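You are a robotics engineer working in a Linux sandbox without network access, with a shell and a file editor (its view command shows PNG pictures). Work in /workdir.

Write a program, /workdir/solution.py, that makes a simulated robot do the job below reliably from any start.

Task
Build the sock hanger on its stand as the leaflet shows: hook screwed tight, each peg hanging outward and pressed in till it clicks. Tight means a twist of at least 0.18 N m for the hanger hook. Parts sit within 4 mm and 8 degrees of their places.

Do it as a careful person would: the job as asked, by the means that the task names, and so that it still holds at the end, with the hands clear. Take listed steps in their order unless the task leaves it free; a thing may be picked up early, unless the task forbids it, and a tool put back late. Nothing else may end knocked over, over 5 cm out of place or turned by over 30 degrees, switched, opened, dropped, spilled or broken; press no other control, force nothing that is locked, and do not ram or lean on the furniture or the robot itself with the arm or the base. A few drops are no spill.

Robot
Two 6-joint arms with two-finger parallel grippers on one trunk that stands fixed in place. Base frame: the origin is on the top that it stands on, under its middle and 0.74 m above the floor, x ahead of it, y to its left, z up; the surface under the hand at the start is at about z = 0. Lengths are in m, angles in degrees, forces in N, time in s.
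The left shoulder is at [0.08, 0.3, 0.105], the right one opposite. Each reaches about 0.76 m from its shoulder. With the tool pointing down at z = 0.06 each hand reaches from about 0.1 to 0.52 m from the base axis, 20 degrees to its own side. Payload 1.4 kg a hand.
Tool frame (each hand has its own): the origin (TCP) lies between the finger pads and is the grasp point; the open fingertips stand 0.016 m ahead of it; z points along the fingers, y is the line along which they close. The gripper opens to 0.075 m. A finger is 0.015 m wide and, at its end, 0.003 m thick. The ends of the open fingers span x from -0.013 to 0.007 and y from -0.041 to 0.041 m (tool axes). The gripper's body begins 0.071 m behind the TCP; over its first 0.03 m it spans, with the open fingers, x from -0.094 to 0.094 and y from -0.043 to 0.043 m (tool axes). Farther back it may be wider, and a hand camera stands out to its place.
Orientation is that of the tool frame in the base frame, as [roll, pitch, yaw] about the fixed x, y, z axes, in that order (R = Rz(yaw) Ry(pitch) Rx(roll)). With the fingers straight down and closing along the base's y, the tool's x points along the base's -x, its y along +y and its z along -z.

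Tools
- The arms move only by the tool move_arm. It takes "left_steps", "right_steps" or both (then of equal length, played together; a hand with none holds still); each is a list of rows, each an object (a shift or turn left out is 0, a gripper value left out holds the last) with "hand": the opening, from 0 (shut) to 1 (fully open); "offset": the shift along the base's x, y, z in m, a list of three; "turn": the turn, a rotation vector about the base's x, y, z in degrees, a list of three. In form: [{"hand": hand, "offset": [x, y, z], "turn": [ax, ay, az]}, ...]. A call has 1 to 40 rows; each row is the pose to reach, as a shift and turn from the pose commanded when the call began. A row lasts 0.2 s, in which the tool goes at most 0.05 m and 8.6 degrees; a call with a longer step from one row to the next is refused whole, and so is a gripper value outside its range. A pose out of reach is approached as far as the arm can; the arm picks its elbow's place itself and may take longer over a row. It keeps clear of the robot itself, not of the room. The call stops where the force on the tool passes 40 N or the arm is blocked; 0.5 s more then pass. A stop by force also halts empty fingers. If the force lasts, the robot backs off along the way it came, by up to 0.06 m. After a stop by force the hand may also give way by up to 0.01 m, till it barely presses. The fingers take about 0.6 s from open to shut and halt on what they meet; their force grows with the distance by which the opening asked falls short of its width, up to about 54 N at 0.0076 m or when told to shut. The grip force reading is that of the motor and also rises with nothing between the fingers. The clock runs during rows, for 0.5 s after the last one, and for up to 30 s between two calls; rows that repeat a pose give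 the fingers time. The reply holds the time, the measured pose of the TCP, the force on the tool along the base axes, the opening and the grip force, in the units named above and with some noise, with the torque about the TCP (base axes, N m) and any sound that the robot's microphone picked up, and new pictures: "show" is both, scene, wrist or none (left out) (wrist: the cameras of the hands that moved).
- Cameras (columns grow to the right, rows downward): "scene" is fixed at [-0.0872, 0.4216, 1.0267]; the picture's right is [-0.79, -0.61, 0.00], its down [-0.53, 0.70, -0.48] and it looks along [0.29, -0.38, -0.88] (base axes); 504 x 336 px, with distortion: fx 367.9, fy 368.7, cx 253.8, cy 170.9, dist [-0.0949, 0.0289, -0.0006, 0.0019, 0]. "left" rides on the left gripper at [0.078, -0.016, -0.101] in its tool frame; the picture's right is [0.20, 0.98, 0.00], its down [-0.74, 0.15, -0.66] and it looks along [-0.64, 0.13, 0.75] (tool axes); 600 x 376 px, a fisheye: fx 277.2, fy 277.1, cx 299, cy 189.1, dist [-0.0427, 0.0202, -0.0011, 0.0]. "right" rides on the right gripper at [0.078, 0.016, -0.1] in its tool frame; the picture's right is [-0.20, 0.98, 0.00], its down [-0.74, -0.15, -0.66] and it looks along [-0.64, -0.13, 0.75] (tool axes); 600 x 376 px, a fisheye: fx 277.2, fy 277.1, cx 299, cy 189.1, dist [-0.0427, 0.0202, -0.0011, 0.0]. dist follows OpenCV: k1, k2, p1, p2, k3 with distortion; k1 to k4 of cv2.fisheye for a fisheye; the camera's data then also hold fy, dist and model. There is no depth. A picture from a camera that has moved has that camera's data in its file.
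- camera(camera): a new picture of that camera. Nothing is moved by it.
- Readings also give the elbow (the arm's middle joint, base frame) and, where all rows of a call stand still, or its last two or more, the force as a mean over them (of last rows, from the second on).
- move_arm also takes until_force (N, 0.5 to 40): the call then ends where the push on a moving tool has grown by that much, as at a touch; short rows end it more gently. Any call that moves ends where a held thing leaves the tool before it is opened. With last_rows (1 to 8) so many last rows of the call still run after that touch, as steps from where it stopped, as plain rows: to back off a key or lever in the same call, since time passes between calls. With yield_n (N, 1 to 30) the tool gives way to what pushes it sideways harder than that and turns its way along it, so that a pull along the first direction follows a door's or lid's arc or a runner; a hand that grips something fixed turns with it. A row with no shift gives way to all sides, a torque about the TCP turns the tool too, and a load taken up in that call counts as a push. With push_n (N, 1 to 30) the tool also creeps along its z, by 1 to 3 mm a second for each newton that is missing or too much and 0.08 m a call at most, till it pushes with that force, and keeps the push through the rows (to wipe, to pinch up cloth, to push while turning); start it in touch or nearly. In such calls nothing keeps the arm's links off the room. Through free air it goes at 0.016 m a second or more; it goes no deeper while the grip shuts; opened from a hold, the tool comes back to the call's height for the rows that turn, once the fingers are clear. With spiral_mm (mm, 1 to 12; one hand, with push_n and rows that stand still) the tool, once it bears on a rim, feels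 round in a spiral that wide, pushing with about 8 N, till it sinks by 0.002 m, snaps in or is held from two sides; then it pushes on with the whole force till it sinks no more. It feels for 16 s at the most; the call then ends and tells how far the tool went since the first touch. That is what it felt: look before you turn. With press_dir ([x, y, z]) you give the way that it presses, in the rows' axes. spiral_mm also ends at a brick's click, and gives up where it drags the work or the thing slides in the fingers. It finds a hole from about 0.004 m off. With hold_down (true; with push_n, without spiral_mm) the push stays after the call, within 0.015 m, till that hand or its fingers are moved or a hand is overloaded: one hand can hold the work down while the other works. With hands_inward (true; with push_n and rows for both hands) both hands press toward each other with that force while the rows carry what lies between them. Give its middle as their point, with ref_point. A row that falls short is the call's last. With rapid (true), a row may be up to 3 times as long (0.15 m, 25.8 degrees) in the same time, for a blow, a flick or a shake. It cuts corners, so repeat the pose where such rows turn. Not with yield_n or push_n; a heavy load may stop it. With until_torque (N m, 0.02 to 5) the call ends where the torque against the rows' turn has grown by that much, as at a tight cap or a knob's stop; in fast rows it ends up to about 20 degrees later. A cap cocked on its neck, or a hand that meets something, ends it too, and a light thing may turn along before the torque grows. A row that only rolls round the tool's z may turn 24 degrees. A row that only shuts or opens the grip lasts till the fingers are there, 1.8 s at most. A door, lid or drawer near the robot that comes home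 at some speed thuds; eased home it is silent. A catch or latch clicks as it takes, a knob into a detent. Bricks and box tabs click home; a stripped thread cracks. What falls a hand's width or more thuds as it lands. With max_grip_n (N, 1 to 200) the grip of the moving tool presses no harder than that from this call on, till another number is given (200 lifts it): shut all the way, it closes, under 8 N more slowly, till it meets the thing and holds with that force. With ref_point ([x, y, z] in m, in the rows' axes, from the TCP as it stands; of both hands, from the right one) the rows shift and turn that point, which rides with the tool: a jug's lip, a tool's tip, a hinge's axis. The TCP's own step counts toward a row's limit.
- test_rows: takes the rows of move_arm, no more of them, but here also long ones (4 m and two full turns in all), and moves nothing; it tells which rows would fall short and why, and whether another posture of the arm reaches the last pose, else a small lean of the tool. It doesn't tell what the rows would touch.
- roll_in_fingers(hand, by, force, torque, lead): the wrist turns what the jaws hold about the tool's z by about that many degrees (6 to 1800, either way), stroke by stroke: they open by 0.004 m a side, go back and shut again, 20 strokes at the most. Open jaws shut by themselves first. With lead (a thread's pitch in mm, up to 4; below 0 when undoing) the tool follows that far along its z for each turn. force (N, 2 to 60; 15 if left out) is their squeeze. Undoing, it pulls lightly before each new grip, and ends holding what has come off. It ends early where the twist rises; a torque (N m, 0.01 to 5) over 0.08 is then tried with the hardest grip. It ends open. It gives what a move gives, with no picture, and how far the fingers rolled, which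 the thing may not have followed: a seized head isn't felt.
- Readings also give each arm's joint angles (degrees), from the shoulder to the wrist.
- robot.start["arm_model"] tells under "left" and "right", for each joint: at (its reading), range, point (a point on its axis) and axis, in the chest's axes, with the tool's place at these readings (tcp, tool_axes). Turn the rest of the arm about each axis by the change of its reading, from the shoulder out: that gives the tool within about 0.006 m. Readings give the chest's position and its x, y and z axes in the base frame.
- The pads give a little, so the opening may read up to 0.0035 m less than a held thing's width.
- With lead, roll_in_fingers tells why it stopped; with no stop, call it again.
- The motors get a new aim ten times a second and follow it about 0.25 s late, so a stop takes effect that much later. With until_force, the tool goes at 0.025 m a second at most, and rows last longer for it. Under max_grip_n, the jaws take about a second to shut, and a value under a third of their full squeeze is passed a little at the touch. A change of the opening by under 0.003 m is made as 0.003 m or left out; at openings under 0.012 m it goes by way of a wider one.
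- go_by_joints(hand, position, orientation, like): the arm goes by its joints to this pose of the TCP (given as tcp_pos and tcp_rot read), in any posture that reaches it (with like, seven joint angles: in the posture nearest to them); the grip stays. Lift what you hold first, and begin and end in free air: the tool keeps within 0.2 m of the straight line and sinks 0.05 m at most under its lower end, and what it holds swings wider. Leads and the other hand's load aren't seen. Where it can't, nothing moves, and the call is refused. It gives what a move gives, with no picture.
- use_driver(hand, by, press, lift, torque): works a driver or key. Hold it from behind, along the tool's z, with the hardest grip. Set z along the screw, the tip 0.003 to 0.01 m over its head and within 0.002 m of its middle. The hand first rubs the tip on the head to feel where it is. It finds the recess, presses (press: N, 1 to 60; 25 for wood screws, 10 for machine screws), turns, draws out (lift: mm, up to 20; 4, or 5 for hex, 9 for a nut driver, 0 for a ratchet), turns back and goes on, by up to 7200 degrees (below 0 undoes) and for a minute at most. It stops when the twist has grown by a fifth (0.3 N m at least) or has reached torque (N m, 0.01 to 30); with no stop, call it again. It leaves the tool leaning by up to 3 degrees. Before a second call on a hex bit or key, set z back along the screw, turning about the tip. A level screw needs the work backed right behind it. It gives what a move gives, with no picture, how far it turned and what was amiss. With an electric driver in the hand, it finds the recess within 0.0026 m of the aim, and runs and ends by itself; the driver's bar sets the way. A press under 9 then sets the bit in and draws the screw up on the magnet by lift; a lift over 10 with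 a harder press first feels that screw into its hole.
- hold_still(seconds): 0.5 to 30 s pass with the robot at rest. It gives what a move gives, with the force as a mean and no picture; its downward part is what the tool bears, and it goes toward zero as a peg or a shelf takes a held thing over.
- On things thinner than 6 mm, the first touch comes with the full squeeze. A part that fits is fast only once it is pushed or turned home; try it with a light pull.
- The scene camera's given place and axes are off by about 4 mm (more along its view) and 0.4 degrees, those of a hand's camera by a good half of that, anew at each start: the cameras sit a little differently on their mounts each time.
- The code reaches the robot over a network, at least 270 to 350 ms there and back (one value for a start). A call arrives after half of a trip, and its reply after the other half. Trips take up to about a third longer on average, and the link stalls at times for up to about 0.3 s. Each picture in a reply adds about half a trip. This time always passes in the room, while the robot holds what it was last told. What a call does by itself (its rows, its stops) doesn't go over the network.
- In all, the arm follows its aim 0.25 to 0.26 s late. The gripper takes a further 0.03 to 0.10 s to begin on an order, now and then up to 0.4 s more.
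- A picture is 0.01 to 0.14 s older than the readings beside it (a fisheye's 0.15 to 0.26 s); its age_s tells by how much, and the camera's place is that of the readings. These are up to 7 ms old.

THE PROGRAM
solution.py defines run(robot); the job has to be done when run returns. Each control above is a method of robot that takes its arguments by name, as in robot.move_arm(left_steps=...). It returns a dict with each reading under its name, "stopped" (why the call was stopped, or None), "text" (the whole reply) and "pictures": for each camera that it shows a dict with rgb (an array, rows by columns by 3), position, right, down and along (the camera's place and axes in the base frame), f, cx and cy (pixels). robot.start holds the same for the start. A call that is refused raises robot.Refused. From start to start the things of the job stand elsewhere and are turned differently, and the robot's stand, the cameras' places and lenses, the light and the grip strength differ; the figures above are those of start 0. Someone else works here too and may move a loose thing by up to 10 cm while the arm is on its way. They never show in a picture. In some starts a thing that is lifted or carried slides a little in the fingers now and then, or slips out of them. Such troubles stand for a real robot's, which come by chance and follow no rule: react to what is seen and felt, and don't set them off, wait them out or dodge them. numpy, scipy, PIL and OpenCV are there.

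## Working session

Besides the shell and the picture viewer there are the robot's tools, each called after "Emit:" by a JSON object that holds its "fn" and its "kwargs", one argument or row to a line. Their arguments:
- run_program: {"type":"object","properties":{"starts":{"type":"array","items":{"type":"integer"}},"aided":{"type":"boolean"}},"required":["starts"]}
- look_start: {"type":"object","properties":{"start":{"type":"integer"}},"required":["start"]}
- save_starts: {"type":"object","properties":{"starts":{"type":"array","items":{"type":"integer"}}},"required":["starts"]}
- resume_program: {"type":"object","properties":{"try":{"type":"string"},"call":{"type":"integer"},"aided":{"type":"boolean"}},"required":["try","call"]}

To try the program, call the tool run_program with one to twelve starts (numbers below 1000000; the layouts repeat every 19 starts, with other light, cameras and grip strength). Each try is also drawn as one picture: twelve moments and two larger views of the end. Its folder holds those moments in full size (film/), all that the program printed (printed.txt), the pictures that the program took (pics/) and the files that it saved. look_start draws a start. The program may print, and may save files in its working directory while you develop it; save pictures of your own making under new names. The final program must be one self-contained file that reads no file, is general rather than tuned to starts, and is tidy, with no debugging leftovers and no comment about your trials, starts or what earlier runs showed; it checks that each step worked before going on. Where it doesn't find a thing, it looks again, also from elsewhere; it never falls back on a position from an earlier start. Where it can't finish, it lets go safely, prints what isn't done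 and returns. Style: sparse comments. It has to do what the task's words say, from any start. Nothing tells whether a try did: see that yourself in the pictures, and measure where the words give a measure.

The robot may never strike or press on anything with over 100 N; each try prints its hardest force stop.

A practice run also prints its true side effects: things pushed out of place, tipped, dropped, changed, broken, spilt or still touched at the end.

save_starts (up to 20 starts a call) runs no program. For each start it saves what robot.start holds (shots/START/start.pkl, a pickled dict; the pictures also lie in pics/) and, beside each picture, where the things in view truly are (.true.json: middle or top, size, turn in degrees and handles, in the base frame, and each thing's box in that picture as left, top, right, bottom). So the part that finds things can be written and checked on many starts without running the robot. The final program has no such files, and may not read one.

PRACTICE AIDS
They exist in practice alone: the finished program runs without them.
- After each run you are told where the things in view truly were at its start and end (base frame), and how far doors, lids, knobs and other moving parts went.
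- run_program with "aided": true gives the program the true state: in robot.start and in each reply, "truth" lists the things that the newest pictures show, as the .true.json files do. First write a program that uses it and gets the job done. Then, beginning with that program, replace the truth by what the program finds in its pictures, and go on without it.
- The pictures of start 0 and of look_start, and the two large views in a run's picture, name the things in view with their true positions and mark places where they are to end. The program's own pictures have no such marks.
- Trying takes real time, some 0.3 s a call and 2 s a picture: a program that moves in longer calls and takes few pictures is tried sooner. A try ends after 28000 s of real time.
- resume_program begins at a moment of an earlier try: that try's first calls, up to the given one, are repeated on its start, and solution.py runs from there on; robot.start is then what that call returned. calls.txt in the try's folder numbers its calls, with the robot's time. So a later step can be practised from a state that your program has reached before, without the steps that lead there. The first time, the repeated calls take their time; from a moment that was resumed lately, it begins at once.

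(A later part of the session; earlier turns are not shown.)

```bash
cd /workdir; ls; wc -l src/*.py exp/e5.py
```

```text
ba.py
ba0.pkl
ba1.pkl
ba2.pkl
ba2.py
build.py
dev.py
err0.pkl
exp
fix.pkl
geo.py
kin.py
lg.sh
lib.py
models.py
mont.py
o1.txt
o2.txt
old
pick.py
pics
runs
shots
sim.py
solution.py
src
start0
t1.py
t10.py
t11.py
t12.py
t13.py
t14.py
t15.py
t16.py
t17.py
t18.py
t19.py
t2.py
t20.py
t21.py
t22.py
t23.py
t24.py
t25.py
t26.py
t27.py
t3.py
t4.py
t5.py
t6.py
t7.py
t8.py
t9.py
v
zoom.py
   93 src/a_geom.py
  152 src/b_shape.py
  169 src/c_view.py
  144 src/d_fit.py
  126 src/e_parts.py
   66 src/f_chain.py
  226 src/g_hand.py
   61 src/h_kinds.py
  186 src/i_world.py
  100 src/j_plan.py
  215 src/k_skills.py
  115 src/l_choose.py
  108 src/m_job.py
  105 src/n_fasten.py
   85 src/z_dev.py
  103 exp/e5.py
 2054 total
```

```bash
cd /workdir; cat src/a_geom.py src/b_shape.py src/c_view.py src/e_parts.py
```

```text
import math

import cv2
import numpy as np
from scipy.linalg import block_diag
from scipy.optimize import linear_sum_assignment
from scipy.sparse.csgraph import dijkstra
from scipy.spatial import ConvexHull
from scipy.spatial.distance import cdist
from scipy.spatial.transform import Rotation

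MM = 0.001
DEG = math.pi / 180
UP = np.array([0.0, 0.0, 1.0])
HANDS = ("left", "right")
norm = np.linalg.norm
inv = np.linalg.inv


# ---------------------------------------------------------------- poses

def rot(v):
    return cv2.Rodrigues(np.array(v, float))[0]


def rotvec(R):
    return Rotation.from_matrix(R[:3, :3]).as_rotvec()


def pose(p=(0, 0, 0), R=None):
    T = np.eye(4)
    T[:3, 3] = p
    if R is not None:
        T[:3, :3] = R
    return T


def flat(x, y, z, yaw=0.0):
    return pose((x, y, z), rot((0, 0, yaw)))


def shift(x, y, z):
    return pose((x, y, z))


def raised(T, dz):
    return shift(0, 0, dz) @ T


def apply(T, P):
    return np.asarray(P) @ T[:3, :3].T + T[:3, 3]


def nudge(T, d):
    return T @ pose(d[:3], rot(d[3:]))


def between(A, B):
    D = inv(A) @ B
    return np.r_[D[:3, 3], rotvec(D)]


def blend(A, B, s):
    R = rot(s * rotvec(B[:3, :3] @ A[:3, :3].T)) @ A[:3, :3]
    return pose(A[:3, 3] + s * (B[:3, 3] - A[:3, 3]), R)


def yaw_of(T):
    return math.atan2(T[1, 0], T[0, 0])


def heading_of(T):
    """Of a tool: the level direction from its camera to its fingers."""
    return math.atan2(-T[0, 1], T[1, 1])


def tilt_of(T):
    return math.acos(min(1.0, max(-1.0, T[2, 2])))


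def wrap(a, period=2 * math.pi):
    return (a + period / 2) % period - period / 2


def square_up(R):
    u, _, vt = np.linalg.svd(np.array(R, float))
    return u @ vt


def aim(heading, tilt=0.0):
    """Tool axes with the camera behind the fingers along the heading, and the fingers leaning ahead."""
    return rot((0, 0, heading)) @ rot((0, -tilt, 0)) @ np.diag([-1.0, 1.0, -1.0])


# ---------------------------------------------------------------- shapes

def circle(r, n=24, at=(0, 0), phase=0.0):
    a = phase + np.arange(n) * 2 * math.pi / n
    return np.c_[at[0] + r * np.cos(a), at[1] + r * np.sin(a)]


def rect(x0, x1, y0, y1):
    return np.array([[x0, y0], [x1, y0], [x1, y1], [x0, y1]], float)


def square(half, x=0.0):
    return rect(x - half, x + half, -half, half)


class Shape:
    """Edge samples (for fitting) and convex solids (for hiding) of a part. Built in mm, kept in m."""

    def __init__(self, colour, step=2.0):
        self.colour, self.step = colour, step
        self.rows, self.solids, self.corners = [], [], []

    def edge(self, a, b, n1, n2, smooth=False, T=None, count=None):
        a, b, n1, n2 = (np.array(v, float) for v in (a, b, n1, n2))
        if T is not None:
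            a, b, n1, n2 = apply(T, a), apply(T, b), T[:3, :3] @ n1, T[:3, :3] @ n2
        length = norm(b - a)
        count = count or max(1, int(round(length, 1) / self.step + 0.317))
        for s in (np.arange(count) + 0.5) / count:
            self.rows.append(np.r_[(a + s * (b - a)) * MM, (b - a) / length, n1, n2, smooth])

    def prism(self, poly, z0, z1, smooth=False, T=None, edges="tbs", solid=True, hole=False):
        poly = np.array(poly, float)
        d = np.roll(poly, -1, 0) - poly
        out = np.c_[d[:, 1], -d[:, 0], np.zeros(len(d))] / norm(d, axis=1)[:, None]
        side = -out if hole else out
        for i, (a, b) in enumerate(zip(poly, np.roll(poly, -1, 0))):
            if "t" in edges:
                self.edge((*a, z1), (*b, z1), UP, side[i], T=T)
            if "b" in edges:
                self.edge((*a, z0), (*b, z0), -UP, side[i], T=T)
            if "s" in edges:
                self.edge((*a, z0), (*a, z1), side[i - 1], side[i], smooth, T)
        if solid and not hole:
            A = np.vstack([out, UP, -UP])
            b = np.r_[(out[:, :2] * poly).sum(1), z1, -z0]
            V = np.vstack([np.c_[poly, np.full(len(poly), z)] for z in (z0, z1)])
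            if T is not None:
                A = A @ T[:3, :3].T
                b, V = b + A @ T[:3, 3], apply(T, V)
            self.solids.append((A, b * MM))
            self.corners.append(V * MM)

    def loft(self, sections, edges=True):
        """Joins outlines with the same number of corners, each listed round the same way."""
        sections = np.array(sections, float)
        for k, (lo, hi) in enumerate(zip(sections, sections[1:])):
            V = np.vstack([lo, hi])
            planes = np.unique(ConvexHull(V).equations.round(6), axis=0)
            self.solids.append((planes[:, :3], -planes[:, 3] * MM))
            self.corners.append(V * MM)
            side = np.cross(np.roll(hi, -1, 0) - lo, np.roll(lo, -1, 0) - hi)
            centres = (lo + hi + np.roll(lo + hi, -1, 0)) / 4
            side *= (np.sign(((centres - V.mean(0)) * side).sum(1)) / norm(side, axis=1))[:, None]
            end = (lo.mean(0) - hi.mean(0)) / norm(lo.mean(0) - hi.mean(0))
            for i in range(len(lo) if edges else 0):
                self.edge(lo[i], hi[i], side[i - 1], side[i])
                if k == 0:
                    self.edge(lo[i - 1], lo[i], side[i - 1], end)

    def cylinder(self, r, z0, z1, n=20, at=(0, 0), **kw):
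        self.prism(circle(r, n, at), z0, z1, smooth=True, **kw)

    def wire(self, r, points):
        for a, b in zip(np.array(points, float), np.array(points, float)[1:]):
            z = (b - a) / norm(b - a)
            self.cylinder(r, 0, norm(b - a), 12, T=pose(a, np.array([np.cross((0, 1, 0), z), (0, 1, 0), z]).T), edges="s")

    def done(self):
        M = np.array(self.rows)
        self.P, self.along, self.N1, self.N2 = (M[:, i:i + 3].copy() for i in (0, 3, 6, 9))
        self.smooth = M[:, 12] > 0
        self.A = np.vstack([s[0] for s in self.solids])
        self.b = np.concatenate([s[1] for s in self.solids])
        self.first = np.cumsum([0] + [len(s[1]) for s in self.solids[:-1]])
        V = np.vstack(self.corners)
        self.ribs = [np.vstack([C, (C + np.roll(C, 1, 0)) / 2, (C + np.roll(C, len(C) // 2, 0)) / 2]) for C in self.corners]
        self.middle = (V.min(0) + V.max(0)) / 2
        self.radius = norm(V - self.middle, axis=1).max()
        self.box = V.min(0), V.max(0)
        self.probes = np.vstack([V, self.P])
        self.probes = self.probes[np.unique(np.rint(self.probes / 0.003), axis=0, return_index=True)[1]]
        return self

    def distance(self, P, cap):
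        """About how far the nearest of the points is from this shape, up to the cap; below 0 if inside."""
        P = P[((P > self.box[0] - cap) & (P < self.box[1] + cap)).all(1)]
        if len(P) == 0:
            return cap
        return min(cap, float(np.maximum.reduceat(P @ self.A.T - self.b, self.first, axis=1).min()))

    def hides(self, eye, P, grow=-0.00015):
        """Which of the points lie behind this shape, seen from the eye (all in its own frame)."""
        D = P - eye
        s = np.clip((D @ (self.middle - eye)) / (D * D).sum(1), 0, 1)
        near = norm(eye + s[:, None] * D - self.middle, axis=1) < self.radius + max(grow, 0)
        hidden = np.zeros(len(P), bool)
        if near.any():
            den = (D[near] @ self.A.T).astype(np.float32)
            den[np.abs(den) < 1e-9] = 1e-9
            t = (self.b + grow - self.A @ eye).astype(np.float32) / den
            enter = np.maximum.reduceat(np.where(den < 0, t, 0), self.first, axis=1)
            leave = np.minimum.reduceat(np.where(den > 0, t, 1), self.first, axis=1)
            hidden[near] = (np.maximum(enter, 0) < np.minimum(leave, 1)).any(1)
        return hidden

    def facing(self, eye):
        V = eye - self.P
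        f1, f2 = (V * self.N1).sum(1) > 0, (V * self.N2).sum(1) > 0
        return np.where(self.smooth, f1 != f2, f1 | f2)


class Obstacles:
    """Placed shapes, and walls at the two sides."""

    def __init__(self, placed, sides=(-9.0, 9.0)):
        self.placed, self.sides = list(placed), sides
        self.centres = np.array([apply(T, s.middle) for s, T in self.placed]).reshape(-1, 3)
        self.radii = np.array([s.radius for s, _ in self.placed])

    def off_walls(self, y):
        return min(np.min(y) - self.sides[0], self.sides[1] - np.max(y))

    def gap(self, placed, cap=0.02, enough=0.0):
        """The least distance of some placed shapes from these, up to the cap."""
        for a, A in placed:
            middle = apply(A, a.middle)
            if self.off_walls(middle[1]) < a.radius + cap:
                cap = min(cap, self.off_walls(apply(A, a.probes)[:, 1]))
            for k in np.flatnonzero(norm(self.centres - middle, axis=1) < self.radii + a.radius + cap):
                b, B = self.placed[k]
                M = inv(A) @ B
                cap = b.distance(apply(inv(M), a.probes), a.distance(apply(M, b.probes), cap))
                if cap <= enough:
                    return cap
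        return cap


def lowest(placed):
    return min((s.probes @ T[2, :3]).min() + T[2, 3] for s, T in placed)


# ---------------------------------------------------------------- pictures

class View:
    """One picture with its lens; T is where its camera is read to be."""

    def __init__(self, pic):
        self.rgb = np.ascontiguousarray(pic["rgb"])
        self.T = pose(pic["position"], square_up(np.array([pic["right"], pic["down"], pic["along"]]).T))
        self.f = np.array([pic["f"], pic.get("fy", pic["f"])], float)
        self.c = np.array([pic["cx"], pic["cy"]], float)
        self.k = np.r_[np.array(pic.get("dist", []), float), np.zeros(5)][:5]
        self.fisheye = pic.get("model") == "fisheye"
        self.h, self.w = self.rgb.shape[:2]
        self.soft = cv2.GaussianBlur(self.rgb.astype(np.float32), (0, 0), 0.7)
        self.free = np.zeros((self.h, self.w), np.uint8)
        self.free[2:-2, 2:-2] = 1
        if self.fisheye:
            v, u = np.mgrid[:self.h, :self.w]
            self.free[np.hypot(u - self.c[0], v - self.c[1]) > 0.48 * self.w] = 0
        self.cache = {}

    def project(self, X):
        k = self.k
        if self.fisheye:
            r = np.hypot(X[..., 0], X[..., 1]) + 1e-12
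            th = np.minimum(np.arctan2(r, X[..., 2]), 1.6)
            t2 = th * th
            g = th * (1 + t2 * (k[0] + t2 * (k[1] + t2 * (k[2] + t2 * k[3])))) / r
            return X[..., :2] * g[..., None] * self.f + self.c
        z = np.maximum(X[..., 2], 1e-3)
        a, b = np.clip(X[..., 0] / z, -1.5, 1.5), np.clip(X[..., 1] / z, -1.5, 1.5)
        r2 = a * a + b * b
        g = 1 + r2 * (k[0] + r2 * (k[1] + r2 * k[4]))
        x = a * g + 2 * k[2] * a * b + k[3] * (r2 + 2 * a * a)
        y = b * g + k[2] * (r2 + 2 * b * b) + 2 * k[3] * a * b
        return np.stack([x, y], -1) * self.f + self.c

    def rays(self, uv):
        m = (np.atleast_2d(np.array(uv, float)) - self.c) / self.f
        k = self.k
        if self.fisheye:
            rd = norm(m, axis=1) + 1e-12
            th = rd.copy()
            for _ in range(8):
                t2 = th * th
                th = rd / (1 + t2 * (k[0] + t2 * (k[1] + t2 * (k[2] + t2 * k[3]))))
            return np.c_[m * (np.sin(th) / rd)[:, None], np.cos(th)]
        x = m.copy()
        for _ in range(12):
            x += m - (self.project(np.c_[x, np.ones(len(x))]) - self.c) / self.f
        x = np.c_[x, np.ones(len(x))]
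        return x / norm(x, axis=1)[:, None]

    def on_level(self, C, uv, z):
        d = self.rays(uv) @ C[:3, :3].T
        return C[:3, 3] + d * ((z - C[2, 3]) / np.minimum(d[:, 2], -0.05))[:, None]

    def sample(self, image, uv):
        m = np.ascontiguousarray(uv, np.float32)
        shape = m.shape[:-1]
        m = m.reshape(-1, 2)
        n = len(m)
        if n == 0:
            return np.zeros(shape + image.shape[2:], np.float32)
        m = np.vstack([m, np.zeros((-n % 512, 2), np.float32)]).reshape(-1, 512, 2)
        out = cv2.remap(image, m, None, cv2.INTER_LINEAR, borderMode=cv2.BORDER_REPLICATE)
        return out.reshape((-1,) + image.shape[2:])[:n].reshape(shape + image.shape[2:])

    def is_free(self, uv):
        u = np.clip(np.rint(uv[..., 0]), 0, self.w - 1).astype(int)
        v = np.clip(np.rint(uv[..., 1]), 0, self.h - 1).astype(int)
        return self.free[v, u] > 0

    def cover(self, placed, grow=0):
        """The pixels that shapes (placed in the camera's frame) take up."""
        mask = np.zeros((self.h, self.w), np.uint8)
        for shape, T in placed:
            for ribs in shape.ribs:
                X = apply(T, ribs)
                X = X[X[:, 2] > (0.0 if self.fisheye else 0.05)]
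                if len(X) > 2:
                    cv2.fillConvexPoly(mask, cv2.convexHull(np.rint(self.project(X) * 8).astype(np.int32)), 1, shift=3)
        return cv2.dilate(mask, np.ones((2 * grow + 1, 2 * grow + 1))) > 0

    def colour(self, name):
        """How much each pixel has the named colour, from 0 to 1."""
        if name not in self.cache:
            r, g, b = np.log(self.soft + 6).transpose(2, 0, 1)
            if name == "teal":
                m = np.minimum((g - r - 0.10) / 0.3, (g - b + 0.24) / 0.1)
            elif name == "blue":
                m = np.minimum((b - r - 0.15) / 0.3, (b - g - 0.14) / 0.1)
            elif name == "yellow":
                m = np.minimum((g - b - 0.62) / 0.35, (r - g + 0.05) / 0.1)
            else:
                m = np.ones_like(r)
            self.cache[name] = np.clip(m, 0, 1).astype(np.float32)
        return self.cache[name]

    def edge_pixels(self):
        if "edges" not in self.cache:
            I = 20 * np.sqrt(cv2.GaussianBlur(self.soft, (0, 0), 0.6) + 25)
            gx, gy = cv2.Sobel(I, cv2.CV_32F, 1, 0), cv2.Sobel(I, cv2.CV_32F, 0, 1)
            best = np.argmax(gx * gx + gy * gy, axis=2)[..., None]
            gx, gy = (np.take_along_axis(g, best, 2)[..., 0] for g in (gx, gy))
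            on = cv2.Canny(gx.astype(np.int16), gy.astype(np.int16), 13, 22, L2gradient=True) > 0
            self.cache["edges"] = on, np.arctan2(gy, gx)
        return self.cache["edges"][0]

    def edge_distance(self, colour):
        """Distance to the nearest edge pixel, for each of eight edge directions, stacked in rows."""
        if ("distance", colour) not in self.cache:
            on, angle = self.edge_pixels() & (self.free > 0), self.cache["edges"][1]
            if colour:
                on = on & (cv2.dilate(self.colour(colour), np.ones((3, 3))) > 0.5)
            maps = []
            for k in range(8):
                like = on & (np.abs(wrap(angle - k * math.pi / 8, math.pi)) < 20 * DEG)
                maps.append(np.minimum(cv2.distanceTransform((~like).astype(np.uint8), cv2.DIST_L2, 3), 40))
            self.cache["distance", colour] = np.vstack(maps)
        return self.cache["distance", colour]

    def edge_peaks(self, uv, normal, reach, colour):
        """For each point the strongest edges along its normal: offsets (px) and strengths (0 to 1)."""
        s = np.arange(-reach - 1.5, reach + 1.6, 0.5)
        line = uv[:, None] + s[None, :, None] * normal[:, None]
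        tangent = np.c_[-normal[:, 1], normal[:, 0]][:, None]
        rows = [self.sample(self.soft, line + t * tangent) for t in (-1.2, 0, 1.2)]
        I = sum(rows) / 3
        level = (I[:, 2:] + I[:, :-2]).mean(2) / 2 + 25
        across = norm(I[:, 2:] - I[:, :-2], axis=2)
        sideways = norm(rows[2] - rows[0], axis=2)[:, 1:-1] / 2.4
        size = across / np.sqrt(level * 100)
        mid, lo, hi = across[:, 1:-1], across[:, :-2], across[:, 2:]
        peak = (mid >= lo) & (mid > hi) & (mid > 1.3 * sideways[:, 1:-1]) & self.is_free(line[:, 2:-2])
        strength = np.clip((size[:, 1:-1] - 0.022) / 0.10, 0, 1) ** 0.7 * peak
        if colour:
            own = self.sample(self.colour(colour), line)
            own = np.pad(own, ((0, 0), (2, 2)), mode="edge")
            strength = strength * np.maximum(own[:, :-8], own[:, 8:])
        offset = s[2:-2] + 0.25 * (lo - hi) / np.minimum(lo - 2 * mid + hi, -1e-6)
        best = np.argsort(-strength, axis=1)[:, :4]
        return np.take_along_axis(offset, best, 1), np.take_along_axis(strength, best, 1)


def visible(view, shape, T, others=()):
    """Edge samples of a shape at T (camera frame) that show: indices, pixels and image normals."""
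    Ti = inv(T)
    i = np.flatnonzero(shape.facing(Ti[:3, 3]))
    X = apply(T, shape.P[i])
    keep = view.is_free(view.project(X)) & (X[:, 2] > 0.005)
    i, X = i[keep], X[keep]
    keep = ~shape.hides(Ti[:3, 3], shape.P[i])
    centre = apply(T, shape.middle)
    for other, To in others:
        there = apply(To, other.middle)
        s = min(1.0, max(0.0, there @ centre / (centre @ centre)))
        if keep.any() and norm(there - s * centre) < other.radius + shape.radius:
            Oi = inv(To)
            keep[keep] = ~other.hides(Oi[:3, 3], apply(Oi, X[keep]))
    i, X = i[keep], X[keep]
    uv = view.project(X)
    t = view.project(X + 1e-4 * shape.along[i] @ T[:3, :3].T) - uv
    length = norm(t, axis=1) + 1e-12
    keep = length > 0.25e-4 * view.f[0] / norm(X, axis=1)
    normal = np.c_[-t[:, 1], t[:, 0]] / length[:, None]
    return i[keep], uv[keep], normal[keep]



# ---------------------------------------------------------------- the parts, as measured (mm)

SIDEWAYS = pose(R=rot((math.pi / 2, 0, 0)))


def arm_shape():
    """Origin under the round hole, x toward the head."""
    s = Shape("teal")
    s.prism(rect(-7.5, 82, -5.85, 5.85), 0, 11.6)
    s.prism(rect(82, 99.1, -8.6, 8.6), 0, 14.5)
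    s.prism(square(3.5, 90.5), 0, 14.5, edges="t", hole=True)
    s.prism(circle(2.85, 10), 0, 11.6, edges="t", hole=True)
    return s.done()


def hub_shape():
    """Origin under the foot, x toward a pin."""
    s = Shape("blue")
    s.cylinder(14, 0, 14, edges="")
    s.cylinder(44.8, 14, 20, 64)
    s.cylinder(20, 20, 31.8, 40)
    s.cylinder(7.04, 31.8, 48.8, 16)
    s.cylinder(3.9, 48.8, 61, 12, edges="s")
    s.cylinder(3, 61, 62, 12, edges="t")
    for k in range(8):
        s.prism([[24.9, -3], [41.9, -10], [41.9, 10], [24.9, 3]], 20, 31.2, T=flat(0, 0, 0, (k + 0.5) * 45 * DEG))
        s.cylinder(1.3, 20, 28.9, 8, at=(30, 0), T=flat(0, 0, 0, k * 45 * DEG), edges="t")
    return s.done()


def cover_shape():
    s = Shape("blue")
    s.cylinder(44.8, 0, 3.8, 64)
    s.cylinder(13.7, 3.8, 18.3, 32)
    s.prism(circle(7.5, 20), 0, 18.3, edges="t", hole=True)
    return s.done()


def hook_shape():
    """Origin under the cap, the ring in the x-z plane."""
    s = Shape("white")
    s.cylinder(13.05, 0, 13.8, 12)
    s.loft([np.c_[circle(r, 12), np.full(12, z)] for r, z in ((13.05, 13.8), (4, 21))], edges=False)
    ring = [(23.5 * math.cos(a), 0, 62.5 + 23.5 * math.sin(a)) for a in np.linspace(-40, 200, 9) * DEG]
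    s.wire(4, [(0, 0, 21), (0, 0, 32)] + ring)
    return s.done()


def peg_shape():
    """Origin on the pin's axis under the block, x toward the clip."""
    s = Shape("yellow", 1.5)
    s.prism([[-6.9, 0], [12.8, 0], [12.05, 7.2], [-6.9, 7.2]], -5.88, 5.88, T=SIDEWAYS)
    s.prism(square(2.76), -10, 0)
    leg = np.array([[14.9, -18.7], [19.9, -18.7], [14.55, 15.4], [11.15, 15.4]])
    s.prism(leg, -5.83, 5.83, T=SIDEWAYS)
    s.prism(([42, 0] + leg * [-1, 1])[::-1], -5.83, 5.83, T=SIDEWAYS)
    s.prism([[14.1, -52], [27.9, -52], [27.1, -18.7], [14.9, -18.7]], -5.83, 5.83, T=SIDEWAYS)
    return s.done()


def stand_shape():
    s = Shape(None, 3.0)
    s.prism(square(69.9), 0, 12.6)
    s.prism(square(30), 12.6, 83.8)
    s.prism(square(15.7), 0, 83.8, edges="t", hole=True)
    outer, inner = (circle(r, 32, phase=-2.7 * DEG) for r in (94.4, 80.1))
    s.prism(outer, 80, 89.7, smooth=True, solid=False)
    s.prism(inner, 80, 89.7, edges="tb", hole=True)
    for i in range(32):
        s.prism([inner[i - 1], outer[i - 1], outer[i], inner[i]], 80, 89.7, edges="")
    for k in range(4):
        s.prism(rect(30, 82, -8.9, 8.9), 68.2, 79.5, T=flat(0, 0, 0, k * 90 * DEG))
    return s.done()


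def rack_shape():
    """Origin under the pin of the first peg, x as the pegs face."""
    s = Shape(None, 3.0)
    s.prism(rect(4.7, 109.1, -17, 250), 0, 7.7)
    for x in (0, 72):
        s.prism(rect(x + 7.1, x + 34.9, -14.7, 165.1), 7.7, 27.1)
    return s.done()


def leaflet_shape():
    s, lean, front = Shape(None, 8.0), pose(R=rot((0, 28 * DEG, 0))), (-1, 0, 0)
    s.prism(rect(0, 1, -211, 211), 0, 300, T=lean)
    for y in (-102, 0, 102):
        s.edge((0, y, 15), (0, y, 260), front, front, T=lean, count=16)
    s.edge((0, -195, 140), (0, 195, 140), front, front, T=lean, count=24)
    s.prism([[1, 0], [200, 0], [141, 264]], -211, 211, T=SIDEWAYS, edges="")
    return s.done()


def finger_shape(side):
    """In the tool's axes, with the gripping face at y = 0."""
    s = Shape(None, 1.5)
    s.loft([[(near, side * back, z), (near, side * thick, z), (far, side * thin, z), (far, 0, z)]
            for z, near, far, back, thick, thin in
            ((14.8, 7, -5, 0, 2.7, 2.7), (-12.75, 7, -26.6, 0.66, 7.3, 2.7), (-50, 7, -45, 3.1, 22.8, 7.3))])
    return s.done()


def box_shape(*boxes):
    s = Shape(None, 4.0)
    for x0, x1, y0, y1, z0, z1 in boxes:
        s.prism(rect(x0, x1, y0, y1), z0, z1)
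    return s.done()


ARM, HUB, COVER, HOOK, PEG = arm_shape(), hub_shape(), cover_shape(), hook_shape(), peg_shape()
STAND, RACK, LEAFLET = stand_shape(), rack_shape(), leaflet_shape()
PEGS_IN_RACK = [shift(0.072 * row, 0.05 * k, 0.0602) for row in range(2) for k in range(4)]
HOOK_ON_RACK = shift(0.057, 0.230, 0.008)
FINGERS = {side: finger_shape(side) for side in (1, -1)}
FINGER_BASES = {side: box_shape((-65, 7, *sorted((0, side * 23)), -62, -48), (-90, 7, *sorted((0, side * 23)), -72, -56))
                for side in (1, -1)}
WRIST = box_shape((-92, 7, -45, 45, -100, -62), (-78, -10, -34, 34, -220, -100))
CAMERA = box_shape((-15, 15, -15, 15, -26, 2))
CAMERA_ROD = box_shape((-15, 85, -22, 22, -128, -108))
LINK = box_shape((-40, 300, -38, 38, -38, 38))
ROOM = box_shape((-30, 30, -30, 30, 0, 140))
POST = box_shape((-50, 50, -50, 50, 0, 150), (-40, 40, -105, 105, 0, 8))
MAST = box_shape((-45, 45, -45, 45, 0, 60), (-35, 35, -35, 35, 60, 600))
```

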